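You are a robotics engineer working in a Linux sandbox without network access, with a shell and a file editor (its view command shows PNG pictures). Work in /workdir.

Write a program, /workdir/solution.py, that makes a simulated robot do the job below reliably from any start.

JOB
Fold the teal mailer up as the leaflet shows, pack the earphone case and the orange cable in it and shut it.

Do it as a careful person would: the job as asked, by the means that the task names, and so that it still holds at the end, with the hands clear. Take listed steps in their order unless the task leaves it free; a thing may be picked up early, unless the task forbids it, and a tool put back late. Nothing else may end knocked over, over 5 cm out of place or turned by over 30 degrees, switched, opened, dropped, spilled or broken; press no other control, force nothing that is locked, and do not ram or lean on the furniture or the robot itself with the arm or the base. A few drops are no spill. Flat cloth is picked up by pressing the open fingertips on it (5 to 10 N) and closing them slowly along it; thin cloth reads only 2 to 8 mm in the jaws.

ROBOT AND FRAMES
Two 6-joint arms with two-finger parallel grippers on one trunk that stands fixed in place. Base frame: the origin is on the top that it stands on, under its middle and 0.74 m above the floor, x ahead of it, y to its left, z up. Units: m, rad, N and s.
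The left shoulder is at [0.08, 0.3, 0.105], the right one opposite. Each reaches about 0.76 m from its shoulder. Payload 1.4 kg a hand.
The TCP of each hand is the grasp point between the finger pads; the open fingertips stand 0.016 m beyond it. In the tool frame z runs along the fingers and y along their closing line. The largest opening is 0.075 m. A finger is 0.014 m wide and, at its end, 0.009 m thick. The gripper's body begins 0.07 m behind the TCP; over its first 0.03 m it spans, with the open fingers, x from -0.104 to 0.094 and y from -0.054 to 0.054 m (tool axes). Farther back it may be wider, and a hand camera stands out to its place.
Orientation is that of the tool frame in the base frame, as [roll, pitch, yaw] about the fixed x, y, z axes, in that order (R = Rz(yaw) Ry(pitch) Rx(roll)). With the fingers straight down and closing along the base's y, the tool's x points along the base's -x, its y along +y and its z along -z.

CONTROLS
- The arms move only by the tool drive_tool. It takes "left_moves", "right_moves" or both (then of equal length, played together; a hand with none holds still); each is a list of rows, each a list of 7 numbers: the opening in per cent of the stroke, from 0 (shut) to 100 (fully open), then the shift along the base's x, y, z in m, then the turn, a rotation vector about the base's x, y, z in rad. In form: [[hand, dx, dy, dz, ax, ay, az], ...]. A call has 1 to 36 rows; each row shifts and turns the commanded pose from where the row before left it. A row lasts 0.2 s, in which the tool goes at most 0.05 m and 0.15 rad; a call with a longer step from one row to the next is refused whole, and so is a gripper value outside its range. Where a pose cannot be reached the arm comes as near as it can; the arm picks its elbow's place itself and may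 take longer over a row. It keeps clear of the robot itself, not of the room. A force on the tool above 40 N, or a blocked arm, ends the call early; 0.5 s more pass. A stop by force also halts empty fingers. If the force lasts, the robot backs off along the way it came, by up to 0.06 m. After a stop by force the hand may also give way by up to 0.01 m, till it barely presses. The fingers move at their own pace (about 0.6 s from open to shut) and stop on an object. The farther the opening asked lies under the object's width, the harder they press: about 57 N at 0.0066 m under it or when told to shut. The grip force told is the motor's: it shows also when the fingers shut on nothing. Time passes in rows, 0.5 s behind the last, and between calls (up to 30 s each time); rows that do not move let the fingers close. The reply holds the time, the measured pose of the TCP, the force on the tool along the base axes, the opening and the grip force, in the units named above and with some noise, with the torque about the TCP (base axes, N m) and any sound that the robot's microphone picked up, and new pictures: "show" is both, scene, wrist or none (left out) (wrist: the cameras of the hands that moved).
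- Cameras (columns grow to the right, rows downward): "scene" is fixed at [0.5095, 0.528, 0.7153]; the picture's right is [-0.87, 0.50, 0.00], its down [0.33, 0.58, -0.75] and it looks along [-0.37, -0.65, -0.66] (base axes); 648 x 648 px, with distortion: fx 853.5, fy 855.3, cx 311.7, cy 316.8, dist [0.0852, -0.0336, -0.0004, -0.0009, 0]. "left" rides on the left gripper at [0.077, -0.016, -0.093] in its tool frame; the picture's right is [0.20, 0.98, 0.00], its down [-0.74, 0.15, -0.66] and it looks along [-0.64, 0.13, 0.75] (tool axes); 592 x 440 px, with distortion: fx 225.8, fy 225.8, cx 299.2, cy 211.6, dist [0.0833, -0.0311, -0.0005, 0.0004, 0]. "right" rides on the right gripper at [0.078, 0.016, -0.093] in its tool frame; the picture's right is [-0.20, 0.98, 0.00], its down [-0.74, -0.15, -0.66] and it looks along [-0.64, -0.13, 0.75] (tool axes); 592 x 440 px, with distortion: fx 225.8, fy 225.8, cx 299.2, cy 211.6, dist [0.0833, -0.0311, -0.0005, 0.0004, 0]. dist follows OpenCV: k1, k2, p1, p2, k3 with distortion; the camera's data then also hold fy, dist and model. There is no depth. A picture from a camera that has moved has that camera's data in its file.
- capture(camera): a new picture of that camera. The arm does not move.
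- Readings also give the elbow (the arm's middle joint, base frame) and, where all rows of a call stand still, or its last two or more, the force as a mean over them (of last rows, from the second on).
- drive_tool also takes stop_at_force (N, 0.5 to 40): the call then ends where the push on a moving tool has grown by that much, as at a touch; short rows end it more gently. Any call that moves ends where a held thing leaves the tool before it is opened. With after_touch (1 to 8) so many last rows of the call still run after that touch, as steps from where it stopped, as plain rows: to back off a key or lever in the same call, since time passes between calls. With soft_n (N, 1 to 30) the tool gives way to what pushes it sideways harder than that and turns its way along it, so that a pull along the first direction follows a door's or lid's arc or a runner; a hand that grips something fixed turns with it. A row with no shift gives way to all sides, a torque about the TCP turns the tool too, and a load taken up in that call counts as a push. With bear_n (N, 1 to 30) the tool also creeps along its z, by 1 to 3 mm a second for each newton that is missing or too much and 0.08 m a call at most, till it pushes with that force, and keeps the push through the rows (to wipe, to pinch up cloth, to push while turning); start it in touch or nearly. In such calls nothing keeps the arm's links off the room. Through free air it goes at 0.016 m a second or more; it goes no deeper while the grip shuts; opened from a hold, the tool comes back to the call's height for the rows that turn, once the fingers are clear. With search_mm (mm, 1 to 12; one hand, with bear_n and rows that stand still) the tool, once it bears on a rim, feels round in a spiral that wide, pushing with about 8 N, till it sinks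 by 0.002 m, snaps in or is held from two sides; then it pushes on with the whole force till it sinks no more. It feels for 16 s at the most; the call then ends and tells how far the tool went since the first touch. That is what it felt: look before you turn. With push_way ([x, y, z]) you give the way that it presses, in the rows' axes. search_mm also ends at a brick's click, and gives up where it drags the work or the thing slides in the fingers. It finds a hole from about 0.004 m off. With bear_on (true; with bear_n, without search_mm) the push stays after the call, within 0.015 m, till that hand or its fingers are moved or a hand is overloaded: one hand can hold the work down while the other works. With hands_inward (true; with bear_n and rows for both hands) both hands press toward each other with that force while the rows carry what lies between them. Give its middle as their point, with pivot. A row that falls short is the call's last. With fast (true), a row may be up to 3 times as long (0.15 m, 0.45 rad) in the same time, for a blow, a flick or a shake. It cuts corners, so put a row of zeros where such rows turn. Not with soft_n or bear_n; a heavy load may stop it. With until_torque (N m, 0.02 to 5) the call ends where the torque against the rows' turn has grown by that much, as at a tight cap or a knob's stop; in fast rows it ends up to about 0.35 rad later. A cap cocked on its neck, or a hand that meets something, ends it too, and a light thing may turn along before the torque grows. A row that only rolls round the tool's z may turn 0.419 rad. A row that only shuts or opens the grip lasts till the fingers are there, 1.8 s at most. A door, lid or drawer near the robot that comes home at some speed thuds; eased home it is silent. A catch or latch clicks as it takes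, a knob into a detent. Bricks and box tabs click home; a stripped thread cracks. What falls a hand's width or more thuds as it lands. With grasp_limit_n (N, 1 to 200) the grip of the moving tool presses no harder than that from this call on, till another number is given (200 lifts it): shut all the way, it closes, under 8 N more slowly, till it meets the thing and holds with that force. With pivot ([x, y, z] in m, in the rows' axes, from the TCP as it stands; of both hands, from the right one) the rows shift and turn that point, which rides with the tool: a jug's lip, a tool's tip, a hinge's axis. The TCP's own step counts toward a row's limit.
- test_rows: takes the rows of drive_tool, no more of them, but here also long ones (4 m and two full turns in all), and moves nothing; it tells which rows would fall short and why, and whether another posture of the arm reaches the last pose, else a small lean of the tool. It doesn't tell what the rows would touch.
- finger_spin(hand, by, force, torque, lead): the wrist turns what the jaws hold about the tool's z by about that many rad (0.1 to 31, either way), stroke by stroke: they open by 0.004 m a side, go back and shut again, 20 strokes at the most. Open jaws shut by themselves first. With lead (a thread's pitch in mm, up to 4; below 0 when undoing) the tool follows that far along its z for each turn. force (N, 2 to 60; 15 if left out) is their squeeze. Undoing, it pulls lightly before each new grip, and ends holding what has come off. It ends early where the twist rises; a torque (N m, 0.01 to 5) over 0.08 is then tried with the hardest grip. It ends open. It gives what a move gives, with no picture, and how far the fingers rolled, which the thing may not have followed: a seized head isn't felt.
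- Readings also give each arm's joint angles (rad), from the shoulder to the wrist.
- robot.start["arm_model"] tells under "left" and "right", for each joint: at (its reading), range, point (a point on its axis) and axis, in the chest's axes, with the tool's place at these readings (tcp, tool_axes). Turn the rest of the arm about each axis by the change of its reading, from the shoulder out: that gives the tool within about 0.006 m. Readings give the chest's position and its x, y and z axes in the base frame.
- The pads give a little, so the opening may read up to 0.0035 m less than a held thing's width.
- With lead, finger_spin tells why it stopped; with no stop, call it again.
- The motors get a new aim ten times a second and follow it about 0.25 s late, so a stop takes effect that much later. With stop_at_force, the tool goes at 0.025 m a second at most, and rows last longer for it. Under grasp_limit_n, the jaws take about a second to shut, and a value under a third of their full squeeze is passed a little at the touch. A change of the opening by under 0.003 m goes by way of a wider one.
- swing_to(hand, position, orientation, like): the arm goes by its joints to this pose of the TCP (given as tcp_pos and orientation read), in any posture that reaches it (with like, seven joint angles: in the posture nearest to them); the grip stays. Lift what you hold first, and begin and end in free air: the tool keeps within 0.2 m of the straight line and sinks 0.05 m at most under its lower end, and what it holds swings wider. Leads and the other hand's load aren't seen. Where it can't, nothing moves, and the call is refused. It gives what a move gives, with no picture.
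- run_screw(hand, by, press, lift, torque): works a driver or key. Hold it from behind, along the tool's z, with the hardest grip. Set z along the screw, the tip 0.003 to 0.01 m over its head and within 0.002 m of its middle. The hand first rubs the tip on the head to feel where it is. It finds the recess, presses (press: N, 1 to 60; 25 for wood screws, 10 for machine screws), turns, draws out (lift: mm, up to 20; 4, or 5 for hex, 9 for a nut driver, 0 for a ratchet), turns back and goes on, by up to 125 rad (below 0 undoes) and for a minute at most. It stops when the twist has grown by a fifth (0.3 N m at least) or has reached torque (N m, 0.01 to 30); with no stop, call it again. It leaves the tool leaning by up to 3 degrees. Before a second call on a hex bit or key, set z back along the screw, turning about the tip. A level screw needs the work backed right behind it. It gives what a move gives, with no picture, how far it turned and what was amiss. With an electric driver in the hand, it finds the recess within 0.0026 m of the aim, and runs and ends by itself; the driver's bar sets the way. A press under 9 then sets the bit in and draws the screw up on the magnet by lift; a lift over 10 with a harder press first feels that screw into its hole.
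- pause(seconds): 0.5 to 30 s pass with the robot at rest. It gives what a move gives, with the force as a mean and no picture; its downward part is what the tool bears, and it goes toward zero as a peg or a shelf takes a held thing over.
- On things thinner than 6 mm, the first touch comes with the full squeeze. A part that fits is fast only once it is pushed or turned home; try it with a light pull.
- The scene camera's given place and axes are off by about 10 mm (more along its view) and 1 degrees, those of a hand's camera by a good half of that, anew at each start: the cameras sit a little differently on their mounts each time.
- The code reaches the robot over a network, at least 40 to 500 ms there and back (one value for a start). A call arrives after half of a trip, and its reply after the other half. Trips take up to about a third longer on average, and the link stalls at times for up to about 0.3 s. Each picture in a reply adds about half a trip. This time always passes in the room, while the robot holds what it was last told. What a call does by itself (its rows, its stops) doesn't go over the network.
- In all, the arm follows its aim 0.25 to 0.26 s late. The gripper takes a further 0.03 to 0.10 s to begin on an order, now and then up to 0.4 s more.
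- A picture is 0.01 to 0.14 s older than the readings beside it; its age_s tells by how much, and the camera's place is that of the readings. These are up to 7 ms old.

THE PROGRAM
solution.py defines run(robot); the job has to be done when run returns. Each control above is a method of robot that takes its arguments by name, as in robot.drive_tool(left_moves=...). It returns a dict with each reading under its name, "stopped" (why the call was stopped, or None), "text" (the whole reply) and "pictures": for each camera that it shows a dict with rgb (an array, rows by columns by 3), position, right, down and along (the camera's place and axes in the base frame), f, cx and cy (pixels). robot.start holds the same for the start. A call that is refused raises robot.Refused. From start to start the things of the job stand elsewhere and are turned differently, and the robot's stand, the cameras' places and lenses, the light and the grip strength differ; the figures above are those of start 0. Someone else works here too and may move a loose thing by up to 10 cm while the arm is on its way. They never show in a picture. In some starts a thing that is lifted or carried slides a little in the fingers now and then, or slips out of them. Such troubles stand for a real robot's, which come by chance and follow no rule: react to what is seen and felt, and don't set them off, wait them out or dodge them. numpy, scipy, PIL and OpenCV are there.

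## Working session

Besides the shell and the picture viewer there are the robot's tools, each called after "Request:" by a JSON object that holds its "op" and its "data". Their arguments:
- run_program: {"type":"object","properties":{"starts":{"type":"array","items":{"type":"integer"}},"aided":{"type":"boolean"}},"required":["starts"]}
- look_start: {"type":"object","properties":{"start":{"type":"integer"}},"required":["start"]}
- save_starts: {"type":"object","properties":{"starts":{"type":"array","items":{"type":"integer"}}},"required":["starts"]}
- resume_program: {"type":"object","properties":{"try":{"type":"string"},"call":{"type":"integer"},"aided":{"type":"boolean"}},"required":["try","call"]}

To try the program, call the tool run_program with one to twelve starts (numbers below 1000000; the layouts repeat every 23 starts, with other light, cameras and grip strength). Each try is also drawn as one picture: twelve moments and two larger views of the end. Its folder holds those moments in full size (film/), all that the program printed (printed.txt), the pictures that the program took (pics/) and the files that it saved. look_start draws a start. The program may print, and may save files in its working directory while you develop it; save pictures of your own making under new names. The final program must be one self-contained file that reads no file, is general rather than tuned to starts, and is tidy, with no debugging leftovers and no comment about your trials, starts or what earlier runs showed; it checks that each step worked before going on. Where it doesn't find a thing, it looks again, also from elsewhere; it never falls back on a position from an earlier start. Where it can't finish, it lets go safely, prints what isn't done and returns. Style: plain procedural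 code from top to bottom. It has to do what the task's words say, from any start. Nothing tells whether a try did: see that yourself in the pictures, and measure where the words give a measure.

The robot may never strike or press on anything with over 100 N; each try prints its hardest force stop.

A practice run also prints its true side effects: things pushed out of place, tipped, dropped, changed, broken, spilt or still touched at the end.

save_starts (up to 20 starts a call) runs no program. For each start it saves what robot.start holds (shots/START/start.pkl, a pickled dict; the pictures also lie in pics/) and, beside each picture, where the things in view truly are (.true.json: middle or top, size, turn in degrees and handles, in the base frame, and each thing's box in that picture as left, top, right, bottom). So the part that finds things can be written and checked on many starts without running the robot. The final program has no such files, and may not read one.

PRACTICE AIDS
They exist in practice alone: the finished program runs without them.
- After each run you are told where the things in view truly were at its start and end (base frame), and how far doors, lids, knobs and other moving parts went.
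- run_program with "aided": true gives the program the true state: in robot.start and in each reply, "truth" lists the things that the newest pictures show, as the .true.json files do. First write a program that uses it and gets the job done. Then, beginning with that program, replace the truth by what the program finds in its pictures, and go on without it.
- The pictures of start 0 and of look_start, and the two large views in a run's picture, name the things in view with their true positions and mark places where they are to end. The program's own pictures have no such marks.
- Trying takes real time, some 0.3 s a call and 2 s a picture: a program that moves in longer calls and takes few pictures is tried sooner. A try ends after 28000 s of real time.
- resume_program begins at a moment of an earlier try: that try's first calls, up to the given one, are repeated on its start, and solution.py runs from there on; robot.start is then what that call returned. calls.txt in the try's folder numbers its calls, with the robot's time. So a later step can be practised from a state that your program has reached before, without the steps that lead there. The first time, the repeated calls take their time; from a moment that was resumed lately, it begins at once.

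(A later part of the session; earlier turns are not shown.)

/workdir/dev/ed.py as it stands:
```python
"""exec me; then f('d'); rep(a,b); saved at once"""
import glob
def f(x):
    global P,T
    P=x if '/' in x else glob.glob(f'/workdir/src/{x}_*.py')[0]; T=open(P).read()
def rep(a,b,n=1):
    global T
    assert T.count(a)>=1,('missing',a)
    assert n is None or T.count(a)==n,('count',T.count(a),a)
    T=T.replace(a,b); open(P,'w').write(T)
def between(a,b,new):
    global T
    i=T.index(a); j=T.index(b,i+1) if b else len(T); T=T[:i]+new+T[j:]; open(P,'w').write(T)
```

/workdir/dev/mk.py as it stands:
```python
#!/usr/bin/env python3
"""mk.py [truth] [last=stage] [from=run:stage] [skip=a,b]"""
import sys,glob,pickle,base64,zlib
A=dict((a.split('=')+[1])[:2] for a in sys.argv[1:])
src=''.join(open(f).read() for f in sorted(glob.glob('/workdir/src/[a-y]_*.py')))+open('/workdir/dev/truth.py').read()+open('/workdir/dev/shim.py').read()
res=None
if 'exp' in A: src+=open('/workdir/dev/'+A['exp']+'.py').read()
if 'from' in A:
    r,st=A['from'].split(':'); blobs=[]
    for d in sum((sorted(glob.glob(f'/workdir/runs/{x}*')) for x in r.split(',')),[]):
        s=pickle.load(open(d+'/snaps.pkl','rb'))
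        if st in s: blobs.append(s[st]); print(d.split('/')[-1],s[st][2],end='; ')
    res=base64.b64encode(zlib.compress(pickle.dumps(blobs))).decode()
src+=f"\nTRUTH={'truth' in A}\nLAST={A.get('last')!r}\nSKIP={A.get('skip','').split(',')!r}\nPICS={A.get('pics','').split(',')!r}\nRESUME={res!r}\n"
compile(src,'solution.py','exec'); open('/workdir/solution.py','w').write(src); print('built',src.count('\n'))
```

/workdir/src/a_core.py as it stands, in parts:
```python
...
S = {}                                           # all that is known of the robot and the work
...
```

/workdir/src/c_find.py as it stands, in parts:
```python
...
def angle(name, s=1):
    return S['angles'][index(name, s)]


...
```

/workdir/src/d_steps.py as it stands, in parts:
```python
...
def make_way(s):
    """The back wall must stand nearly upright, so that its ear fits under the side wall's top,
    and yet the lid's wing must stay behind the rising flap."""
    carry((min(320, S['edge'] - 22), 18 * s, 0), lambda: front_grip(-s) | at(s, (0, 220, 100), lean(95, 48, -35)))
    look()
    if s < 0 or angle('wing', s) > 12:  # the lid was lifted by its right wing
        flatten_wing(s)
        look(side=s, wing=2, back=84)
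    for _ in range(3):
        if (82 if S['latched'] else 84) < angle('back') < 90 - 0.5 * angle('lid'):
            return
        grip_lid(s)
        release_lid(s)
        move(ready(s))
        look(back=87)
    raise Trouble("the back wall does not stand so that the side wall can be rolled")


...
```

```bash
cd /workdir; grep -E "LOOK|Trouble|HEARD|REACH|STOP|lid:|make_way" runs/091_start29/printed.txt | cut -c1-200
```

```text
[167] LOOK grip_front:5 319,1,-3 B=91 EBr=102 EFl=87 EFr=90 F=84 Wr=15 || off -1,0,1  [0.92]
[172] LOOK make_way:4 318,15,0 B=90 EBr=102 EFl=87 EFr=90 F=84 L=2 Wr=15 || off -1,1,0  [0.88]
[173] grip_lid:1 l(-62,61,106) e(-1,-1,0) w2 | 318,16,0  B=86 EBl=102 L=4 T=-3
[174] release_lid:1 l(-67,164,137) e(-3,0,-2) w40 | 318,16,0  L=2
[175] make_way:13 l(-3,199,101) e(-1,-1,1) w0 | 318,16,0  
[179] LOOK make_way:14 318,16,0 B=85 EBr=102 EFl=87 EFr=90 F=84 Wr=15 || off -1,0,1  [0.9]
[187] LOOK raise_side:17 296,22,12 B=85 Cl=6 EBl=102 EBr=102 EFl=87 EFr=90 F=84 Il=5 Ol=63 || off -2,0,0  [0.84]
[196] LOOK latch_side:9 295,21,12 B=85 Cl=78 EBl=102 EFl=92 EFr=90 F=85 Il=10 L=2 Ol=90 Wr=15 || off -1,0,1 Il=12 [0.93]
   HEARD click, click
[209] LOOK latch_side:28 291,-4,10 B=86 Cl=80 EBl=90 EBr=102 EFl=90 EFr=90 F=87 Il=99 Ol=90 Wr=15 || off 1,0,0 EBl=16 [0.87]
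[216] LOOK roll_side:14 291,-4,10 B=86 Cl=87 EBl=90 EBr=102 EFl=90 EFr=90 F=87 Il=92 Ol=90 Wr=15 || off 0,0,1  [0.89]
[221] LOOK grip_front:5 288,-3,9 B=86 Cl=87 EBl=90 EBr=102 EFl=90 EFr=90 F=86 Il=92 Ol=90 Wr=15 || off 0,1,0  [0.85]
[226] LOOK make_way:4 316,-19,-2 B=86 Cl=87 EFl=90 EFr=90 F=86 Il=92 Ol=90 Wr=15 || off 1,-1,0  [0.91]
[233] LOOK make_way:7 316,-20,-2 B=84 Cl=87 EBl=90 EBr=102 EFl=90 EFr=90 F=86 Il=92 Ol=90 Wr=-2 || off 1,0,0  [0.91]
[241] LOOK raise_side:17 294,-23,-14 B=84 Cl=87 Cr=6 EBl=90 EBr=102 EFl=90 EFr=90 F=86 Il=92 Ir=5 Ol=90 Or=64 Wr=-2 || off 0,0,0  [0.86]
[250] LOOK latch_side:9 294,-22,-14 B=84 Cl=87 Cr=78 EBr=102 EFr=93 F=86 Ir=10 Ol=90 Or=91 Wr=-2 || off -1,1,0 Ir=12 [0.83]
   HEARD click, click
[263] LOOK latch_side:28 290,6,-13 B=85 Cl=87 Cr=80 EBl=90 EBr=90 EFl=90 EFr=90 F=87 Il=92 Ir=100 Ol=90 Or=90 Wr=-2 || off -1,0,0 EBr=13 [0.81]
[270] LOOK roll_side:14 290,6,-13 B=85 Cl=87 Cr=86 EBl=90 EBr=90 EFl=90 EFr=90 F=87 Il=92 Ir=94 Ol=90 Or=90 Wr=-2 || off -1,0,0  [0.82]
```

```bash
cd /workdir; python3 - <<'E'
exec(open('dev/ed.py').read())
f('d')
rep('''(82 if S['latched'] else 84) < angle('back') <''','''82 < angle('back') <''')
E
python3 dev/mk.py
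```

```text
built 1710
```

Request:
{"op": "run_program", "data": {"starts": [25,41,42,51,52,54,56,57,59,60,67,68], "aided": true}}

```text
start 25: the program ran to its end; ended at 847 s after 493 calls; force stops 0; side effects: none; picture: runs/092_start25/film.png
truly, at the start (base frame, m): teal mailer middle [0.172, -0.02, 0.002], turned 127.0 degrees; earphone case middle [0.153, 0.23, 0.01], turned 104.0 degrees; teal mailer inside top [0.169, -0.023, 0.003], turned 127.0 degrees; orange cable middle [0.181, -0.431, 0.009], turned -164.0 degrees; yellow cloth middle [0.181, -0.615, 0.006]; teal mailer right front ear middle [0.173, 0.124, 0.002], turned to -0.0 degrees (shut 90.0, open 0.0); teal mailer front wall middle [0.242, 0.032, 0.002], turned to 0.0 degrees (shut 90.0, open 0.0); blue towel middle [-0.093, -0.617, 0.01]; teal mailer left lid wing middle [0.094, -0.209, 0.002], turned to 0.0 degrees (shut 90.0, open 0.0); teal mailer left inner wall middle [0.287, -0.176, 0.002], turned to 0.0 degrees (shut 90.0, open 0.0); teal mailer left back ear middle [0.171, -0.164, 0.002], turned to 0.0 degrees (shut 90.0, open 0.0); teal mailer left front ear middle [0.31, -0.061, 0.002], turned to -0.0 degrees (shut 90.0, open 0.0); teal mailer right outer wall middle [0.097, 0.08, 0.002], turned to -0.0 degrees (shut 90.0, open 0.0); teal mailer right wall top middle [0.077, 0.108, 0.002], turned to 0.0 degrees (shut 90.0, open 0.0); teal mailer left wall top middle [0.267, -0.149, 0.002], turned to 0.0 degrees (shut 90.0, open 0.0); teal mailer left outer wall middle [0.246, -0.121, 0.002], turned to -0.0 degrees (shut 90.0, open 0.0)
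truly, at the end (base frame, m): teal mailer right wall top middle [0.32, 0.1, 0.065], turned to 84.9 degrees (shut 90.0, open 0.0); teal mailer right outer wall middle [0.32, 0.104, 0.033], turned to 89.5 degrees (shut 90.0, open 0.0); teal mailer right inner wall middle [0.32, 0.096, 0.034], turned to 94.4 degrees (shut 90.0, open 0.0); teal mailer left wall top middle [0.328, -0.08, 0.065], turned to 83.3 degrees (shut 90.0, open 0.0); teal mailer right lid wing middle [0.315, 0.086, 0.039], turned to 103.1 degrees (shut 90.0, open 0.0); teal mailer right front ear middle [0.355, 0.102, 0.034], turned to 89.6 degrees (shut 90.0, open 0.0); teal mailer left outer wall middle [0.328, -0.083, 0.033], turned to 89.6 degrees (shut 90.0, open 0.0); teal mailer left inner wall middle [0.328, -0.076, 0.034], turned to 96.0 degrees (shut 90.0, open 0.0); teal mailer left front ear middle [0.363, -0.078, 0.034], turned to 89.5 degrees (shut 90.0, open 0.0); teal mailer lid middle [0.319, 0.01, 0.062], turned to 95.7 degrees (shut 90.0, open 0.0); teal mailer back wall middle [0.266, 0.007, 0.033], turned to 86.6 degrees (shut 90.0, open 0.0); teal mailer tuck flap middle [0.375, 0.012, 0.032], turned to 83.2 degrees (shut 90.0, open 0.0); teal mailer front wall middle [0.384, 0.013, 0.033], turned to 83.5 degrees (shut 90.0, open 0.0); yellow cloth middle [0.181, -0.615, 0.006]
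truly, parts that move: teal mailer right front ear turns from 90 (shut) to 0 (open) degrees: -0 at the start, -42.2 to 165.3 on the way, 89.6 at the end; teal mailer front wall turns from 90 (shut) to 0 (open) degrees: 0 at the start, -1.8 to 150.3 on the way, 83.5 at the end; teal mailer left lid wing turns from 90 (shut) to 0 (open) degrees: 0 at the start, -3.3 to 172 on the way, 103.2 at the end; teal mailer left inner wall turns from 90 (shut) to 0 (open) degrees: 0 at the start, 0 to 111.4 on the way, 96 at the end; teal mailer left back ear turns from 90 (shut) to 0 (open) degrees: 0 at the start, -70.3 to 169.6 on the way, 89.5 at the end; teal mailer left front ear turns from 90 (shut) to 0 (open) degrees: -0 at the start, -36.2 to 156.5 on the way, 89.5 at the end; teal mailer right outer wall turns from 90 (shut) to 0 (open) degrees: -0 at the start, -1.9 to 91 on the way, 89.5 at the end; teal mailer right wall top turns from 90 (shut) to 0 (open) degrees: 0 at the start, 0 to 96.2 on the way, 84.9 at the end

start 41: the program ran to its end; ended at 923 s after 556 calls; force stops 0; side effects: none; picture: runs/092_start41/film.png
truly, at the start (base frame, m): teal mailer middle [0.192, -0.151, 0.002], turned 69.0 degrees; earphone case middle [0.161, 0.177, 0.01], turned 73.0 degrees; teal mailer inside top [0.188, -0.15, 0.003], turned 69.0 degrees; orange cable middle [0.213, -0.431, 0.009], turned -179.0 degrees; yellow cloth middle [0.181, -0.615, 0.006]; teal mailer left inner wall middle [0.123, -0.333, 0.002], turned to 0.0 degrees (shut 90.0, open 0.0); teal mailer left wall top middle [0.135, -0.301, 0.002], turned to 0.0 degrees (shut 90.0, open 0.0); teal mailer left front ear middle [0.232, -0.29, 0.002], turned to -0.0 degrees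 (shut 90.0, open 0.0); teal mailer left outer wall middle [0.148, -0.268, 0.002], turned to -0.0 degrees (shut 90.0, open 0.0); blue towel middle [-0.093, -0.617, 0.01]; teal mailer right inner wall middle [0.261, 0.03, 0.002], turned to 0.0 degrees (shut 90.0, open 0.0); teal mailer left back ear middle [0.07, -0.228, 0.002], turned to 0.0 degrees (shut 90.0, open 0.0); teal mailer right wall top middle [0.249, -0.002, 0.002], turned to 0.0 degrees (shut 90.0, open 0.0); teal mailer front wall middle [0.274, -0.183, 0.002], turned to 0.0 degrees (shut 90.0, open 0.0); teal mailer right outer wall middle [0.237, -0.035, 0.002], turned to -0.0 degrees (shut 90.0, open 0.0); teal mailer right front ear middle [0.314, -0.075, 0.002], turned to -0.0 degrees (shut 90.0, open 0.0)
truly, at the end (base frame, m): teal mailer right wall top middle [0.312, 0.097, 0.065], turned to 85.3 degrees (shut 90.0, open 0.0); teal mailer left wall top middle [0.322, -0.083, 0.065], turned to 82.2 degrees (shut 90.0, open 0.0); teal mailer right outer wall middle [0.312, 0.101, 0.033], turned to 89.5 degrees (shut 90.0, open 0.0); teal mailer left outer wall middle [0.322, -0.086, 0.033], turned to 89.6 degrees (shut 90.0, open 0.0); teal mailer right inner wall middle [0.312, 0.093, 0.034], turned to 94.0 degrees (shut 90.0, open 0.0); teal mailer left inner wall middle [0.322, -0.079, 0.034], turned to 97.1 degrees (shut 90.0, open 0.0); teal mailer right lid wing middle [0.308, 0.083, 0.039], turned to 103.1 degrees (shut 90.0, open 0.0); teal mailer right front ear middle [0.347, 0.099, 0.034], turned to 89.6 degrees (shut 90.0, open 0.0); teal mailer left front ear middle [0.357, -0.081, 0.034], turned to 89.5 degrees (shut 90.0, open 0.0); teal mailer lid middle [0.312, 0.007, 0.062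], turned to 95.3 degrees (shut 90.0, open 0.0); teal mailer back wall middle [0.259, 0.004, 0.033], turned to 87.1 degrees (shut 90.0, open 0.0); teal mailer tuck flap middle [0.369, 0.01, 0.032], turned to 83.7 degrees (shut 90.0, open 0.0); teal mailer front wall middle [0.377, 0.01, 0.033], turned to 83.5 degrees (shut 90.0, open 0.0); yellow cloth middle [0.181, -0.615, 0.006]
truly, parts that move: teal mailer left inner wall turns from 90 (shut) to 0 (open) degrees: 0 at the start, 0 to 110.5 on the way, 97.1 at the end; teal mailer left wall top turns from 90 (shut) to 0 (open) degrees: 0 at the start, 0 to 89.4 on the way, 82.2 at the end; teal mailer left front ear turns from 90 (shut) to 0 (open) degrees: -0 at the start, -43.4 to 159.9 on the way, 89.5 at the end; teal mailer left outer wall turns from 90 (shut) to 0 (open) degrees: -0 at the start, -0 to 91.3 on the way, 89.6 at the end; teal mailer right inner wall turns from 90 (shut) to 0 (open) degrees: 0 at the start, 0 to 110.8 on the way, 94 at the end; teal mailer left back ear turns from 90 (shut) to 0 (open) degrees: 0 at the start, -59.4 to 171.9 on the way, 89.5 at the end; teal mailer right wall top turns from 90 (shut) to 0 (open) degrees: 0 at the start, 0 to 94.2 on the way, 85.3 at the end; teal mailer front wall turns from 90 (shut) to 0 (open) degrees: 0 at the start, -4.1 to 152.5 on the way, 83.5 at the end

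start 42: the program ran to its end; ended at 406 s after 223 calls; force stops 6, the hardest at 40 N; side effects: none; picture: runs/092_start42/film.png
truly, at the start (base frame, m): teal mailer middle [0.257, -0.153, 0.002], turned 69.0 degrees; earphone case middle [0.131, 0.174, 0.01], turned 73.0 degrees; teal mailer inside top [0.253, -0.152, 0.003], turned 69.0 degrees; orange cable middle [0.136, -0.447, 0.009], turned -179.0 degrees; teal mailer left front ear middle [0.298, -0.292, 0.002], turned to -0.0 degrees (shut 90.0, open 0.0); teal mailer front wall middle [0.339, -0.184, 0.002], turned to 0.0 degrees (shut 90.0, open 0.0); teal mailer left outer wall middle [0.213, -0.27, 0.002], turned to -0.0 degrees (shut 90.0, open 0.0); teal mailer left wall top middle [0.201, -0.303, 0.002], turned to 0.0 degrees (shut 90.0, open 0.0); teal mailer left inner wall middle [0.189, -0.335, 0.002], turned to 0.0 degrees (shut 90.0, open 0.0); teal mailer right front ear middle [0.379, -0.076, 0.002], turned to -0.0 degrees (shut 90.0, open 0.0); teal mailer right inner wall middle [0.325, 0.028, 0.002], turned to 0.0 degrees (shut 90.0, open 0.0); teal mailer left back ear middle [0.135, -0.23, 0.002], turned to 0.0 degrees (shut 90.0, open 0.0); teal mailer right outer wall middle [0.301, -0.036, 0.002], turned to -0.0 degrees (shut 90.0, open 0.0); teal mailer back wall middle [0.174, -0.122, 0.002], turned to -0.0 degrees (shut 90.0, open 0.0); teal mailer right wall top middle [0.313, -0.004, 0.002], turned to 0.0 degrees (shut 90.0, open 0.0); teal mailer right back ear middle [0.216, -0.015, 0.002], turned to 0.0 degrees (shut 90.0, open 0.0)
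truly, at the end (base frame, m): teal mailer middle [0.34, 0.034, 0.002], turned 86.0 degrees; teal mailer inside top [0.336, 0.035, 0.003], turned 86.0 degrees; orange cable middle [0.136, -0.447, 0.009], turned -179.0 degrees; teal mailer right lid wing middle [0.249, 0.147, 0.112], turned to 0.1 degrees (shut 90.0, open 0.0); teal mailer right inner wall middle [0.354, 0.228, 0.002], turned to -0.0 degrees (shut 90.0, open 0.0); teal mailer right back ear middle [0.281, 0.154, 0.03], turned to -0.4 degrees (shut 90.0, open 0.0); teal mailer left inner wall middle [0.325, -0.159, 0.002], turned to 0.0 degrees (shut 90.0, open 0.0); teal mailer right wall top middle [0.352, 0.194, 0.002], turned to 0.4 degrees (shut 90.0, open 0.0); teal mailer right outer wall middle [0.349, 0.159, 0.002], turned to 0.3 degrees (shut 90.0, open 0.0); teal mailer left wall top middle [0.328, -0.125, 0.002], turned to 0.0 degrees (shut 90.0, open 0.0); teal mailer left lid wing middle [0.236, -0.063, 0.113], turned to 10.4 degrees (shut 90.0, open 0.0); teal mailer left back ear middle [0.263, -0.075, 0.029], turned to -2.5 degrees (shut 90.0, open 0.0); teal mailer right front ear middle [0.414, 0.142, 0.032], turned to -22.4 degrees (shut 90.0, open 0.0); teal mailer left outer wall middle [0.33, -0.09, 0.002], turned to 0.0 degrees (shut 90.0, open 0.0); teal mailer left front ear middle [0.396, -0.084, 0.032], turned to -18.9 degrees (shut 90.0, open 0.0); teal mailer lid middle [0.241, 0.042, 0.111], turned to 0.7 degrees (shut 90.0, open 0.0)
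truly, parts that move: teal mailer left front ear turns from 90 (shut) to 0 (open) degrees: -0 at the start, -36.6 to -0 on the way, -18.9 at the end; teal mailer front wall turns from 90 (shut) to 0 (open) degrees: 0 at the start, -7.5 to 150.5 on the way, 89.8 at the end; teal mailer left outer wall turns from 90 (shut) to 0 (open) degrees: -0 at the start, -0 to 0.2 on the way, 0 at the end; teal mailer left wall top turns from 90 (shut) to 0 (open) degrees: 0 at the start, 0 to 0.1 on the way, 0 at the end; teal mailer left inner wall turns from 90 (shut) to 0 (open) degrees: 0 at the start, 0 to 0.1 on the way, 0 at the end; teal mailer right front ear turns from 90 (shut) to 0 (open) degrees: -0 at the start, -42.9 to -0 on the way, -22.4 at the end; teal mailer right inner wall turns from 90 (shut) to 0 (open) degrees: 0 at the start, 0 to 0 on the way, -0 at the end; teal mailer left back ear turns from 90 (shut) to 0 (open) degrees: 0 at the start, -9.5 to 0.1 on the way, -2.5 at the end

start 51: the program ran to its end; ended at 949 s after 490 calls; force stops 0; side effects: none; picture: runs/092_start51/film.png
truly, at the start (base frame, m): teal mailer middle [0.24, -0.095, 0.002], turned 106.0 degrees; earphone case middle [0.168, 0.185, 0.01], turned 120.0 degrees; teal mailer inside top [0.236, -0.096, 0.003], turned 106.0 degrees; orange cable middle [0.144, -0.433, 0.009], turned 154.0 degrees; yellow cloth middle [0.181, -0.615, 0.006]; blue towel middle [-0.093, -0.617, 0.01]; teal mailer right front ear middle [0.292, 0.04, 0.002], turned to -0.0 degrees (shut 90.0, open 0.0); teal mailer right inner wall middle [0.187, 0.092, 0.002], turned to 0.0 degrees (shut 90.0, open 0.0); teal mailer right wall top middle [0.196, 0.059, 0.002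], turned to 0.0 degrees (shut 90.0, open 0.0); teal mailer right outer wall middle [0.206, 0.025, 0.002], turned to -0.0 degrees (shut 90.0, open 0.0); teal mailer front wall middle [0.324, -0.071, 0.002], turned to 0.0 degrees (shut 90.0, open 0.0); teal mailer left lid wing middle [0.101, -0.244, 0.002], turned to 0.0 degrees (shut 90.0, open 0.0); teal mailer right back ear middle [0.125, -0.008, 0.002], turned to 0.0 degrees (shut 90.0, open 0.0); teal mailer left inner wall middle [0.294, -0.281, 0.002], turned to 0.0 degrees (shut 90.0, open 0.0); teal mailer left back ear middle [0.188, -0.229, 0.002], turned to 0.0 degrees (shut 90.0, open 0.0)
truly, at the end (base frame, m): teal mailer middle [0.323, 0.075, 0.002], turned 69.0 degrees; earphone case middle [0.246, 0.291, 0.01], turned 101.0 degrees; teal mailer inside top [0.319, 0.077, 0.003], turned 69.0 degrees; orange cable middle [0.144, -0.433, 0.009], turned 154.0 degrees; teal mailer right lid wing middle [0.306, 0.195, 0.12], turned to -1.2 degrees (shut 90.0, open 0.0); teal mailer right wall top middle [0.355, 0.16, 0.065], turned to 76.1 degrees (shut 90.0, open 0.0); teal mailer right outer wall middle [0.357, 0.163, 0.033], turned to 89.7 degrees (shut 90.0, open 0.0); teal mailer lid middle [0.269, 0.096, 0.12], turned to -0.3 degrees (shut 90.0, open 0.0); teal mailer tuck flap middle [0.268, 0.097, 0.202], turned to -0.2 degrees (shut 90.0, open 0.0); teal mailer right inner wall middle [0.354, 0.156, 0.035], turned to 103.0 degrees (shut 90.0, open 0.0); teal mailer back wall middle [0.27, 0.096, 0.033], turned to 89.5 degrees (shut 90.0, open 0.0); teal mailer left wall top middle [0.273, -0.055, 0.048], turned to 40.8 degrees (shut 90.0, open 0.0); teal mailer left inner wall middle [0.282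, -0.03, 0.067], turned to 65.1 degrees (shut 90.0, open 0.0); teal mailer left outer wall middle [0.281, -0.033, 0.023], turned to 43.2 degrees (shut 90.0, open 0.0); teal mailer front wall middle [0.375, 0.055, 0.033], turned to 90.7 degrees (shut 90.0, open 0.0); teal mailer left lid wing middle [0.231, -0.002, 0.12], turned to -2.4 degrees (shut 90.0, open 0.0)
truly, parts that move: teal mailer right front ear turns from 90 (shut) to 0 (open) degrees: -0 at the start, -45.1 to 149.6 on the way, 89.5 at the end; teal mailer right inner wall turns from 90 (shut) to 0 (open) degrees: 0 at the start, 0 to 111.3 on the way, 103 at the end; teal mailer right wall top turns from 90 (shut) to 0 (open) degrees: 0 at the start, 0 to 91.3 on the way, 76.1 at the end; teal mailer right outer wall turns from 90 (shut) to 0 (open) degrees: -0 at the start, -0.1 to 90.5 on the way, 89.7 at the end; teal mailer front wall turns from 90 (shut) to 0 (open) degrees: 0 at the start, -1.2 to 151.1 on the way, 90.7 at the end; teal mailer left lid wing turns from 90 (shut) to 0 (open) degrees: 0 at the start, -13.6 to 38 on the way, -2.4 at the end; teal mailer right back ear turns from 90 (shut) to 0 (open) degrees: 0 at the start, -60.8 to 172 on the way, 89.5 at the end; teal mailer left inner wall turns from 90 (shut) to 0 (open) degrees: 0 at the start, -6.4 to 109.3 on the way, 65.1 at the end

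start 52: the program ran to its end; ended at 462 s after 232 calls; force stops 0; side effects: none; picture: runs/092_start52/film.png
truly, at the start (base frame, m): teal mailer middle [0.208, -0.114, 0.002], turned 101.0 degrees; earphone case middle [0.165, 0.182, 0.01], turned 92.0 degrees; teal mailer inside top [0.204, -0.114, 0.003], turned 101.0 degrees; orange cable middle [0.152, -0.439, 0.009], turned 156.0 degrees; teal mailer left front ear middle [0.314, -0.21, 0.002], turned to -0.0 degrees (shut 90.0, open 0.0); teal mailer left inner wall middle [0.244, -0.304, 0.002], turned to 0.0 degrees (shut 90.0, open 0.0); teal mailer left wall top middle [0.238, -0.271, 0.002], turned to 0.0 degrees (shut 90.0, open 0.0); teal mailer left outer wall middle [0.231, -0.236, 0.002], turned to -0.0 degrees (shut 90.0, open 0.0); teal mailer front wall middle [0.294, -0.097, 0.002], turned to 0.0 degrees (shut 90.0, open 0.0); teal mailer left back ear middle [0.144, -0.243, 0.002], turned to 0.0 degrees (shut 90.0, open 0.0); teal mailer right front ear middle [0.272, 0.015, 0.002], turned to -0.0 degrees (shut 90.0, open 0.0); teal mailer right inner wall middle [0.172, 0.077, 0.002], turned to 0.0 degrees (shut 90.0, open 0.0); teal mailer back wall middle [0.121, -0.13, 0.002], turned to -0.0 degrees (shut 90.0, open 0.0); teal mailer right wall top middle [0.178, 0.043, 0.002], turned to 0.0 degrees (shut 90.0, open 0.0); teal mailer left lid wing middle [0.056, -0.25, 0.002], turned to 0.0 degrees (shut 90.0, open 0.0); teal mailer right outer wall middle [0.185, 0.009, 0.002], turned to -0.0 degrees (shut 90.0, open 0.0)
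truly, at the end (base frame, m): teal mailer middle [0.127, 0.118, 0.002], turned 52.0 degrees; earphone case middle [0.24, 0.29, 0.01], turned 100.0 degrees; teal mailer inside top [0.124, 0.12, 0.003], turned 52.0 degrees; teal mailer right inner wall middle [0.234, 0.256, 0.052], turned to 1.4 degrees (shut 90.0, open 0.0); teal mailer right lid wing middle [0.133, 0.246, 0.119], turned to 0.5 degrees (shut 90.0, open 0.0); teal mailer right wall top middle [0.222, 0.24, 0.023], turned to 36.8 degrees (shut 90.0, open 0.0); teal mailer right outer wall middle [0.202, 0.215, 0.011], turned to 17.5 degrees (shut 90.0, open 0.0); teal mailer right front ear middle [0.212, 0.168, 0.035], turned to 85.6 degrees (shut 90.0, open 0.0); teal mailer right back ear middle [0.15, 0.207, 0.035], turned to 102.3 degrees (shut 90.0, open 0.0); teal mailer lid middle [0.068, 0.163, 0.118], turned to -0.2 degrees (shut 90.0, open 0.0); teal mailer tuck flap middle [0.059, 0.171, 0.2], turned to 1.0 degrees (shut 90.0, open 0.0); teal mailer front wall middle [0.175, 0.08, 0.032], turned to 80.5 degrees (shut 90.0, open 0.0); teal mailer back wall middle [0.078, 0.155, 0.033], turned to 81.5 degrees (shut 90.0, open 0.0); teal mailer left back ear middle [0.046, 0.073, 0.035], turned to 101.8 degrees (shut 90.0, open 0.0); teal mailer left front ear middle [0.101, 0.025, 0.035], turned to 92.7 degrees (shut 90.0, open 0.0); teal mailer left lid wing middle [0.007, 0.078, 0.119], turned to 10.5 degrees (shut 90.0, open 0.0)
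truly, parts that move: teal mailer left front ear turns from 90 (shut) to 0 (open) degrees: -0 at the start, -42.7 to 158.9 on the way, 92.7 at the end; teal mailer left inner wall turns from 90 (shut) to 0 (open) degrees: 0 at the start, 0 to 0.7 on the way, 0.7 at the end; teal mailer left wall top turns from 90 (shut) to 0 (open) degrees: 0 at the start, 0 to 1.1 on the way, 0.5 at the end; teal mailer left outer wall turns from 90 (shut) to 0 (open) degrees: -0 at the start, -0 to 9.7 on the way, -0 at the end; teal mailer front wall turns from 90 (shut) to 0 (open) degrees: 0 at the start, -1.9 to 152.3 on the way, 80.5 at the end; teal mailer left back ear turns from 90 (shut) to 0 (open) degrees: 0 at the start, -60.1 to 172 on the way, 101.8 at the end; teal mailer right front ear turns from 90 (shut) to 0 (open) degrees: -0 at the start, -49.8 to 145.7 on the way, 85.6 at the end; teal mailer right inner wall turns from 90 (shut) to 0 (open) degrees: 0 at the start, -128.8 to 24.3 on the way, 1.4 at the end

start 54: the program ran to its end; ended at 793 s after 483 calls; force stops 0; side effects: none; picture: runs/092_start54/film.png
truly, at the start (base frame, m): teal mailer middle [0.185, -0.133, 0.002], turned 81.0 degrees; earphone case middle [0.196, 0.221, 0.01], turned 85.0 degrees; teal mailer inside top [0.181, -0.132, 0.003], turned 81.0 degrees; orange cable middle [0.142, -0.425, 0.009], turned -155.0 degrees; yellow cloth middle [0.181, -0.615, 0.006]; blue towel middle [-0.093, -0.617, 0.01]; teal mailer left inner wall middle [0.155, -0.325, 0.002], turned to 0.0 degrees (shut 90.0, open 0.0); teal mailer left wall top middle [0.16, -0.291, 0.002], turned to 0.0 degrees (shut 90.0, open 0.0); teal mailer right inner wall middle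 [0.216, 0.059, 0.002], turned to 0.0 degrees (shut 90.0, open 0.0); teal mailer right wall top middle [0.211, 0.025, 0.002], turned to 0.0 degrees (shut 90.0, open 0.0); teal mailer left outer wall middle [0.166, -0.256, 0.002], turned to -0.0 degrees (shut 90.0, open 0.0); teal mailer left back ear middle [0.082, -0.233, 0.002], turned to 0.0 degrees (shut 90.0, open 0.0); teal mailer right front ear middle [0.289, -0.033, 0.002], turned to -0.0 degrees (shut 90.0, open 0.0); teal mailer right outer wall middle [0.205, -0.01, 0.002], turned to -0.0 degrees (shut 90.0, open 0.0); teal mailer left front ear middle [0.253, -0.26, 0.002], turned to -0.0 degrees (shut 90.0, open 0.0); teal mailer left lid wing middle [-0.004, -0.209, 0.002], turned to 0.0 degrees (shut 90.0, open 0.0)
truly, at the end (base frame, m): teal mailer middle [0.304, 0.005, 0.002], turned 90.0 degrees; teal mailer right wall top middle [0.304, 0.095, 0.065], turned to 85.7 degrees (shut 90.0, open 0.0); teal mailer left wall top middle [0.305, -0.085, 0.065], turned to 84.0 degrees (shut 90.0, open 0.0); teal mailer right outer wall middle [0.304, 0.098, 0.033], turned to 89.5 degrees (shut 90.0, open 0.0); teal mailer right inner wall middle [0.304, 0.091, 0.034], turned to 93.6 degrees (shut 90.0, open 0.0); teal mailer left outer wall middle [0.305, -0.089, 0.033], turned to 89.5 degrees (shut 90.0, open 0.0); teal mailer right lid wing middle [0.298, 0.081, 0.039], turned to 103.1 degrees (shut 90.0, open 0.0); teal mailer right front ear middle [0.339, 0.095, 0.034], turned to 89.5 degrees (shut 90.0, open 0.0); teal mailer left inner wall middle [0.305, -0.082, 0.034], turned to 95.3 degrees (shut 90.0, open 0.0); teal mailer left front ear middle [0.34, -0.085, 0.034], turned to 89.5 degrees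 (shut 90.0, open 0.0); teal mailer lid middle [0.299, 0.005, 0.062], turned to 96.1 degrees (shut 90.0, open 0.0); teal mailer back wall middle [0.246, 0.004, 0.033], turned to 86.3 degrees (shut 90.0, open 0.0); teal mailer tuck flap middle [0.356, 0.005, 0.032], turned to 82.8 degrees (shut 90.0, open 0.0); teal mailer front wall middle [0.364, 0.005, 0.033], turned to 83.6 degrees (shut 90.0, open 0.0); yellow cloth middle [0.181, -0.615, 0.006]
truly, parts that move: teal mailer left inner wall turns from 90 (shut) to 0 (open) degrees: 0 at the start, 0 to 110.4 on the way, 95.3 at the end; teal mailer left wall top turns from 90 (shut) to 0 (open) degrees: 0 at the start, 0 to 90.6 on the way, 84 at the end; teal mailer right inner wall turns from 90 (shut) to 0 (open) degrees: 0 at the start, 0 to 110.1 on the way, 93.6 at the end; teal mailer right wall top turns from 90 (shut) to 0 (open) degrees: 0 at the start, 0 to 92.8 on the way, 85.7 at the end; teal mailer left outer wall turns from 90 (shut) to 0 (open) degrees: -0 at the start, -0 to 91.2 on the way, 89.5 at the end; teal mailer left back ear turns from 90 (shut) to 0 (open) degrees: 0 at the start, -69.8 to 171.4 on the way, 89.5 at the end; teal mailer right front ear turns from 90 (shut) to 0 (open) degrees: -0 at the start, -42.5 to 146 on the way, 89.5 at the end; teal mailer right outer wall turns from 90 (shut) to 0 (open) degrees: -0 at the start, -0.1 to 90.5 on the way, 89.5 at the end

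start 56: the program ran to its end; ended at 920 s after 463 calls; force stops 0; side effects: none; picture: runs/092_start56/film.png
truly, at the start (base frame, m): teal mailer middle [0.232, -0.033, 0.002], turned 95.0 degrees; earphone case middle [0.114, 0.174, 0.01], turned 78.0 degrees; teal mailer inside top [0.228, -0.034, 0.003], turned 95.0 degrees; orange cable middle [0.206, -0.419, 0.009], turned -145.0 degrees; yellow cloth middle [0.181, -0.615, 0.006]; teal mailer right front ear middle [0.308, 0.089, 0.002], turned to -0.0 degrees (shut 90.0, open 0.0); teal mailer right inner wall middle [0.215, 0.16, 0.002], turned to 0.0 degrees (shut 90.0, open 0.0); teal mailer right wall top middle [0.218, 0.126, 0.002], turned to 0.0 degrees (shut 90.0, open 0.0); teal mailer right outer wall middle [0.221, 0.091, 0.002], turned to -0.0 degrees (shut 90.0, open 0.0); teal mailer left inner wall middle [0.248, -0.227, 0.002], turned to 0.0 degrees (shut 90.0, open 0.0); blue towel middle [-0.093, -0.617, 0.01]; teal mailer left wall top middle [0.245, -0.193, 0.002], turned to 0.0 degrees (shut 90.0, open 0.0); teal mailer front wall middle [0.319, -0.026, 0.002], turned to 0.0 degrees (shut 90.0, open 0.0); teal mailer right back ear middle [0.135, 0.074, 0.002], turned to 0.0 degrees (shut 90.0, open 0.0); teal mailer left outer wall middle [0.242, -0.158, 0.002], turned to -0.0 degrees (shut 90.0, open 0.0); teal mailer left back ear middle [0.155, -0.155, 0.002], turned to 0.0 degrees (shut 90.0, open 0.0)
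truly, at the end (base frame, m): teal mailer right wall top middle [0.303, 0.1, 0.065], turned to 85.8 degrees (shut 90.0, open 0.0); teal mailer left wall top middle [0.309, -0.08, 0.065], turned to 82.9 degrees (shut 90.0, open 0.0); teal mailer right outer wall middle [0.303, 0.103, 0.033], turned to 89.5 degrees (shut 90.0, open 0.0); teal mailer right inner wall middle [0.303, 0.096, 0.034], turned to 93.6 degrees (shut 90.0, open 0.0); teal mailer left outer wall middle [0.309, -0.084, 0.033], turned to 89.6 degrees (shut 90.0, open 0.0); teal mailer right lid wing middle [0.298, 0.086, 0.04], turned to 103.2 degrees (shut 90.0, open 0.0); teal mailer right front ear middle [0.338, 0.101, 0.034], turned to 89.5 degrees (shut 90.0, open 0.0); teal mailer left inner wall middle [0.309, -0.076, 0.034], turned to 96.4 degrees (shut 90.0, open 0.0); teal mailer left front ear middle [0.344, -0.079, 0.034], turned to 89.5 degrees (shut 90.0, open 0.0); teal mailer lid middle [0.301, 0.01, 0.062], turned to 95.1 degrees (shut 90.0, open 0.0); teal mailer back wall middle [0.248, 0.008, 0.033], turned to 87.3 degrees (shut 90.0, open 0.0); teal mailer tuck flap middle [0.358, 0.012, 0.032], turned to 83.9 degrees (shut 90.0, open 0.0); teal mailer front wall middle [0.366, 0.012, 0.033], turned to 83.6 degrees (shut 90.0, open 0.0); yellow cloth middle [0.181, -0.615, 0.006]
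truly, parts that move: teal mailer right front ear turns from 90 (shut) to 0 (open) degrees: -0 at the start, -42.7 to 150.4 on the way, 89.5 at the end; teal mailer right inner wall turns from 90 (shut) to 0 (open) degrees: 0 at the start, 0 to 110.5 on the way, 93.6 at the end; teal mailer right wall top turns from 90 (shut) to 0 (open) degrees: 0 at the start, 0 to 96 on the way, 85.8 at the end; teal mailer right outer wall turns from 90 (shut) to 0 (open) degrees: -0 at the start, -0.1 to 90.7 on the way, 89.5 at the end; teal mailer left inner wall turns from 90 (shut) to 0 (open) degrees: 0 at the start, 0 to 111.2 on the way, 96.4 at the end; teal mailer left wall top turns from 90 (shut) to 0 (open) degrees: 0 at the start, 0 to 90.9 on the way, 82.9 at the end; teal mailer front wall turns from 90 (shut) to 0 (open) degrees: 0 at the start, -1.5 to 150.4 on the way, 83.6 at the end; teal mailer right back ear turns from 90 (shut) to 0 (open) degrees: 0 at the start, -69.4 to 172 on the way, 89.5 at the end

start 57: the program ran to its end; ended at 941 s after 587 calls; force stops 0; side effects: none; picture: runs/092_start57/film.png
truly, at the start (base frame, m): teal mailer middle [0.231, -0.186, 0.002], turned 55.0 degrees; earphone case middle [0.147, 0.177, 0.01], turned 77.0 degrees; teal mailer inside top [0.228, -0.184, 0.003], turned 55.0 degrees; orange cable middle [0.149, -0.448, 0.009], turned -159.0 degrees; teal mailer front wall middle [0.303, -0.236, 0.002], turned to 0.0 degrees (shut 90.0, open 0.0); teal mailer right front ear middle [0.368, -0.141, 0.002], turned to -0.0 degrees (shut 90.0, open 0.0); teal mailer left front ear middle [0.237, -0.33, 0.002], turned to -0.0 degrees (shut 90.0, open 0.0); teal mailer right outer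 wall middle [0.302, -0.083, 0.002], turned to -0.0 degrees (shut 90.0, open 0.0); teal mailer left outer wall middle [0.16, -0.289, 0.002], turned to -0.0 degrees (shut 90.0, open 0.0); teal mailer right wall top middle [0.322, -0.055, 0.002], turned to 0.0 degrees (shut 90.0, open 0.0); teal mailer left wall top middle [0.14, -0.318, 0.002], turned to 0.0 degrees (shut 90.0, open 0.0); teal mailer right inner wall middle [0.342, -0.026, 0.002], turned to 0.0 degrees (shut 90.0, open 0.0); teal mailer left inner wall middle [0.121, -0.346, 0.002], turned to 0.0 degrees (shut 90.0, open 0.0); teal mailer back wall middle [0.159, -0.136, 0.002], turned to -0.0 degrees (shut 90.0, open 0.0); teal mailer right back ear middle [0.225, -0.042, 0.002], turned to 0.0 degrees (shut 90.0, open 0.0); teal mailer left back ear middle [0.094, -0.231, 0.002], turned to 0.0 degrees (shut 90.0, open 0.0)
truly, at the end (base frame, m): teal mailer right wall top middle [0.306, 0.09, 0.065], turned to 84.6 degrees (shut 90.0, open 0.0); teal mailer right outer wall middle [0.306, 0.093, 0.033], turned to 89.6 degrees (shut 90.0, open 0.0); teal mailer left wall top middle [0.3, -0.091, 0.065], turned to 82.9 degrees (shut 90.0, open 0.0); teal mailer right inner wall middle [0.306, 0.086, 0.034], turned to 94.7 degrees (shut 90.0, open 0.0); teal mailer right front ear middle [0.341, 0.089, 0.034], turned to 89.7 degrees (shut 90.0, open 0.0); teal mailer right lid wing middle [0.301, 0.077, 0.04], turned to 103.0 degrees (shut 90.0, open 0.0); teal mailer left outer wall middle [0.3, -0.094, 0.033], turned to 89.6 degrees (shut 90.0, open 0.0); teal mailer left inner wall middle [0.3, -0.087, 0.034], turned to 96.4 degrees (shut 90.0, open 0.0); teal mailer left front ear middle [0.335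, -0.092, 0.034], turned to 89.6 degrees (shut 90.0, open 0.0); teal mailer lid middle [0.299, 0.0, 0.062], turned to 94.8 degrees (shut 90.0, open 0.0); teal mailer back wall middle [0.245, 0.002, 0.033], turned to 87.6 degrees (shut 90.0, open 0.0); teal mailer tuck flap middle [0.355, -0.002, 0.032], turned to 84.3 degrees (shut 90.0, open 0.0); teal mailer front wall middle [0.363, -0.002, 0.033], turned to 83.4 degrees (shut 90.0, open 0.0); yellow cloth middle [0.181, -0.615, 0.006]
truly, parts that move: teal mailer front wall turns from 90 (shut) to 0 (open) degrees: 0 at the start, -2.1 to 150.5 on the way, 83.4 at the end; teal mailer right front ear turns from 90 (shut) to 0 (open) degrees: -0 at the start, -43 to 154.1 on the way, 89.7 at the end; teal mailer left front ear turns from 90 (shut) to 0 (open) degrees: -0 at the start, -36.7 to 155.4 on the way, 89.6 at the end; teal mailer right outer wall turns from 90 (shut) to 0 (open) degrees: -0 at the start, -0.1 to 91.4 on the way, 89.6 at the end; teal mailer left outer wall turns from 90 (shut) to 0 (open) degrees: -0 at the start, -0 to 90.6 on the way, 89.6 at the end; teal mailer right wall top turns from 90 (shut) to 0 (open) degrees: 0 at the start, -0.1 to 93.2 on the way, 84.6 at the end; teal mailer left wall top turns from 90 (shut) to 0 (open) degrees: 0 at the start, 0 to 93.5 on the way, 82.9 at the end; teal mailer right inner wall turns from 90 (shut) to 0 (open) degrees: 0 at the start, 0 to 110.5 on the way, 94.7 at the end

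start 59: the program ran to its end; ended at 764 s after 450 calls; force stops 0; side effects: none; picture: runs/092_start59/film.png
truly, at the start (base frame, m): teal mailer middle [0.227, -0.117, 0.002], turned 98.0 degrees; earphone case middle [0.14, 0.186, 0.01], turned 88.0 degrees; teal mailer inside top [0.223, -0.118, 0.003], turned 98.0 degrees; orange cable middle [0.196, -0.425, 0.009], turned -176.0 degrees; yellow cloth middle [0.181, -0.615, 0.006]; blue towel middle [-0.093, -0.617, 0.01]; teal mailer right inner wall middle [0.201, 0.075, 0.002], turned to 0.0 degrees (shut 90.0, open 0.0); teal mailer right front ear middle [0.297, 0.008, 0.002], turned to -0.0 degrees (shut 90.0, open 0.0); teal mailer right wall top middle [0.205, 0.041, 0.002], turned to 0.0 degrees (shut 90.0, open 0.0); teal mailer left inner wall middle [0.254, -0.31, 0.002], turned to 0.0 degrees (shut 90.0, open 0.0); teal mailer right outer wall middle [0.21, 0.006, 0.002], turned to -0.0 degrees (shut 90.0, open 0.0); teal mailer left wall top middle [0.249, -0.276, 0.002], turned to 0.0 degrees (shut 90.0, open 0.0); teal mailer left back ear middle [0.157, -0.243, 0.002], turned to 0.0 degrees (shut 90.0, open 0.0); teal mailer left outer wall middle [0.245, -0.241, 0.002], turned to -0.0 degrees (shut 90.0, open 0.0); teal mailer left lid wing middle [0.069, -0.246, 0.002], turned to 0.0 degrees (shut 90.0, open 0.0); teal mailer front wall middle [0.314, -0.105, 0.002], turned to 0.0 degrees (shut 90.0, open 0.0)
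truly, at the end (base frame, m): teal mailer right wall top middle [0.296, 0.094, 0.065], turned to 86.2 degrees (shut 90.0, open 0.0); teal mailer left wall top middle [0.289, -0.087, 0.065], turned to 85.1 degrees (shut 90.0, open 0.0); teal mailer right outer wall middle [0.296, 0.097, 0.033], turned to 89.5 degrees (shut 90.0, open 0.0); teal mailer left outer wall middle [0.289, -0.09, 0.033], turned to 89.6 degrees (shut 90.0, open 0.0); teal mailer right inner wall middle [0.296, 0.09, 0.034], turned to 93.1 degrees (shut 90.0, open 0.0); teal mailer left inner wall middle [0.289, -0.083, 0.034], turned to 94.2 degrees (shut 90.0, open 0.0); teal mailer right lid wing middle [0.292, 0.08, 0.04], turned to 103.1 degrees (shut 90.0, open 0.0); teal mailer right front ear middle [0.331, 0.092, 0.034], turned to 89.6 degrees (shut 90.0, open 0.0); teal mailer left front ear middle [0.324, -0.088, 0.034], turned to 89.6 degrees (shut 90.0, open 0.0); teal mailer lid middle [0.29, 0.004, 0.062], turned to 93.4 degrees (shut 90.0, open 0.0); teal mailer back wall middle [0.235, 0.006, 0.033], turned to 89.0 degrees (shut 90.0, open 0.0); teal mailer tuck flap middle [0.345, 0.001, 0.032], turned to 85.7 degrees (shut 90.0, open 0.0); teal mailer front wall middle [0.352, 0.001, 0.033], turned to 83.6 degrees (shut 90.0, open 0.0); yellow cloth middle [0.181, -0.615, 0.006]
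truly, parts that move: teal mailer right inner wall turns from 90 (shut) to 0 (open) degrees: 0 at the start, 0 to 111.2 on the way, 93.1 at the end; teal mailer right front ear turns from 90 (shut) to 0 (open) degrees: -0 at the start, -41.9 to 149.1 on the way, 89.6 at the end; teal mailer right wall top turns from 90 (shut) to 0 (open) degrees: 0 at the start, 0 to 98.2 on the way, 86.2 at the end; teal mailer left inner wall turns from 90 (shut) to 0 (open) degrees: 0 at the start, 0 to 110.3 on the way, 94.2 at the end; teal mailer right outer wall turns from 90 (shut) to 0 (open) degrees: -0 at the start, -0.1 to 91 on the way, 89.5 at the end; teal mailer left wall top turns from 90 (shut) to 0 (open) degrees: 0 at the start, 0 to 94.5 on the way, 85.1 at the end; teal mailer left back ear turns from 90 (shut) to 0 (open) degrees: 0 at the start, -70.4 to 171.7 on the way, 89.5 at the end; teal mailer left outer wall turns from 90 (shut) to 0 (open) degrees: -0 at the start, -0 to 90.8 on the way, 89.6 at the end

start 60: the program ran to its end; ended at 874 s after 442 calls; force stops 0; side effects: none; picture: runs/092_start60/film.png
truly, at the start (base frame, m): teal mailer middle [0.239, -0.132, 0.002], turned 124.0 degrees; earphone case middle [0.205, 0.201, 0.01], turned 113.0 degrees; teal mailer inside top [0.236, -0.134, 0.003], turned 124.0 degrees; orange cable middle [0.211, -0.439, 0.009], turned -172.0 degrees; yellow cloth middle [0.181, -0.615, 0.006]; blue towel middle [-0.093, -0.617, 0.01]; teal mailer right front ear middle [0.246, 0.012, 0.002], turned to -0.0 degrees (shut 90.0, open 0.0); teal mailer left lid wing middle [0.154, -0.317, 0.002], turned to 0.0 degrees (shut 90.0, open 0.0); teal mailer left back ear middle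 [0.232, -0.276, 0.002], turned to 0.0 degrees (shut 90.0, open 0.0); teal mailer right inner wall middle [0.13, 0.029, 0.002], turned to 0.0 degrees (shut 90.0, open 0.0); teal mailer left inner wall middle [0.348, -0.292, 0.002], turned to -0.0 degrees (shut 90.0, open 0.0); teal mailer right wall top middle [0.149, 0.0, 0.002], turned to 0.0 degrees (shut 90.0, open 0.0); teal mailer front wall middle [0.311, -0.082, 0.002], turned to 0.0 degrees (shut 90.0, open 0.0); teal mailer tuck flap middle [0.027, -0.277, 0.002], turned to -0.0 degrees (shut 90.0, open 0.0); teal mailer right outer wall middle [0.169, -0.028, 0.002], turned to -0.0 degrees (shut 90.0, open 0.0); teal mailer left wall top middle [0.329, -0.264, 0.002], turned to -0.0 degrees (shut 90.0, open 0.0)
truly, at the end (base frame, m): teal mailer middle [0.303, -0.005, 0.002], turned 87.0 degrees; earphone case middle [0.314, 0.023, 0.013], turned 87.0 degrees; teal mailer inside top [0.299, -0.005, 0.003], turned 87.0 degrees; orange cable middle [0.211, -0.439, 0.009], turned -172.0 degrees; teal mailer right lid wing middle [0.241, 0.103, 0.119], turned to 1.1 degrees (shut 90.0, open 0.0); teal mailer left lid wing middle [0.23, -0.107, 0.119], turned to 1.0 degrees (shut 90.0, open 0.0); teal mailer left wall top middle [0.298, -0.095, 0.065], turned to 85.5 degrees (shut 90.0, open 0.0); teal mailer right wall top middle [0.308, 0.085, 0.065], turned to 85.8 degrees (shut 90.0, open 0.0); teal mailer left outer wall middle [0.298, -0.099, 0.033], turned to 89.5 degrees (shut 90.0, open 0.0); teal mailer left back ear middle [0.264, -0.093, 0.034], turned to 89.4 degrees (shut 90.0, open 0.0); teal mailer right outer wall middle [0.309, 0.088, 0.033], turned to 89.5 degrees (shut 90.0, open 0.0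); teal mailer left inner wall middle [0.299, -0.092, 0.034], turned to 93.8 degrees (shut 90.0, open 0.0); teal mailer right inner wall middle [0.308, 0.081, 0.034], turned to 93.5 degrees (shut 90.0, open 0.0); teal mailer left front ear middle [0.332, -0.097, 0.034], turned to 89.5 degrees (shut 90.0, open 0.0); teal mailer right front ear middle [0.342, 0.083, 0.034], turned to 89.5 degrees (shut 90.0, open 0.0); teal mailer lid middle [0.235, -0.002, 0.119], turned to -0.2 degrees (shut 90.0, open 0.0)
truly, parts that move: teal mailer right front ear turns from 90 (shut) to 0 (open) degrees: -0 at the start, -52 to 156.3 on the way, 89.5 at the end; teal mailer left lid wing turns from 90 (shut) to 0 (open) degrees: 0 at the start, -6.2 to 33.7 on the way, 1 at the end; teal mailer left back ear turns from 90 (shut) to 0 (open) degrees: 0 at the start, -71.2 to 172 on the way, 89.4 at the end; teal mailer right inner wall turns from 90 (shut) to 0 (open) degrees: 0 at the start, 0 to 110.7 on the way, 93.5 at the end; teal mailer left inner wall turns from 90 (shut) to 0 (open) degrees: -0 at the start, -0 to 111.8 on the way, 93.8 at the end; teal mailer right wall top turns from 90 (shut) to 0 (open) degrees: 0 at the start, 0 to 98.4 on the way, 85.8 at the end; teal mailer front wall turns from 90 (shut) to 0 (open) degrees: 0 at the start, -1.3 to 153 on the way, 85.3 at the end; teal mailer tuck flap turns from 90 (shut) to 0 (open) degrees: -0 at the start, -8.3 to -0 on the way, -1 at the end

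start 67: the program ran to its end; ended at 732 s after 318 calls; force stops 0; side effects: none; picture: runs/092_start67/film.png
truly, at the start (base frame, m): teal mailer middle [0.245, -0.119, 0.002], turned 109.0 degrees; earphone case middle [0.174, 0.173, 0.01], turned 111.0 degrees; teal mailer inside top [0.242, -0.121, 0.003], turned 109.0 degrees; orange cable middle [0.136, -0.423, 0.009], turned 153.0 degrees; yellow cloth middle [0.181, -0.615, 0.006]; blue towel middle [-0.093, -0.617, 0.01]; teal mailer left lid wing middle [0.116, -0.277, 0.002], turned to 0.0 degrees (shut 90.0, open 0.0); teal mailer right front ear middle [0.289, 0.018, 0.002], turned to -0.0 degrees (shut 90.0, open 0.0); teal mailer right inner wall middle [0.181, 0.064, 0.002], turned to 0.0 degrees (shut 90.0, open 0.0); teal mailer right wall top middle [0.192, 0.031, 0.002], turned to 0.0 degrees (shut 90.0, open 0.0); teal mailer left back ear middle [0.202, -0.257, 0.002], turned to 0.0 degrees (shut 90.0, open 0.0); teal mailer right outer wall middle [0.204, -0.001, 0.002], turned to -0.0 degrees (shut 90.0, open 0.0); teal mailer left inner wall middle [0.31, -0.302, 0.002], turned to 0.0 degrees (shut 90.0, open 0.0); teal mailer tuck flap middle [0.003, -0.205, 0.002], turned to -0.0 degrees (shut 90.0, open 0.0); teal mailer left wall top middle [0.299, -0.27, 0.002], turned to 0.0 degrees (shut 90.0, open 0.0); teal mailer lid middle [0.081, -0.177, 0.002], turned to -0.0 degrees (shut 90.0, open 0.0)
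truly, at the end (base frame, m): teal mailer middle [0.324, 0.012, 0.002], turned 91.0 degrees; earphone case middle [0.252, 0.314, 0.01], turned 52.0 degrees; teal mailer inside top [0.32, 0.011, 0.003], turned 91.0 degrees; teal mailer right inner wall middle [0.322, 0.206, 0.002], turned to 0.0 degrees (shut 90.0, open 0.0); teal mailer right lid wing middle [0.212, 0.116, 0.104], turned to 0.1 degrees (shut 90.0, open 0.0); teal mailer left inner wall middle [0.326, -0.183, 0.003], turned to 0.6 degrees (shut 90.0, open 0.0); teal mailer right wall top middle [0.322, 0.171, 0.002], turned to -0.1 degrees (shut 90.0, open 0.0); teal mailer left lid wing middle [0.217, -0.094, 0.106], turned to 9.0 degrees (shut 90.0, open 0.0); teal mailer left wall top middle [0.325, -0.148, 0.002], turned to 0.5 degrees (shut 90.0, open 0.0); teal mailer right outer wall middle [0.323, 0.137, 0.002], turned to 0.0 degrees (shut 90.0, open 0.0); teal mailer right back ear middle [0.282, 0.096, 0.037], turned to 102.4 degrees (shut 90.0, open 0.0); teal mailer right front ear middle [0.357, 0.1, 0.034], turned to 93.4 degrees (shut 90.0, open 0.0); teal mailer left outer wall middle [0.325, -0.113, 0.002], turned to 0.3 degrees (shut 90.0, open 0.0); teal mailer left back ear middle [0.283, -0.073, 0.037], turned to 102.6 degrees (shut 90.0, open 0.0); teal mailer left front ear middle [0.359, -0.079, 0.034], turned to 87.6 degrees (shut 90.0, open 0.0); teal mailer lid middle [0.214, 0.011, 0.103], turned to -24.8 degrees (shut 90.0, open 0.0)
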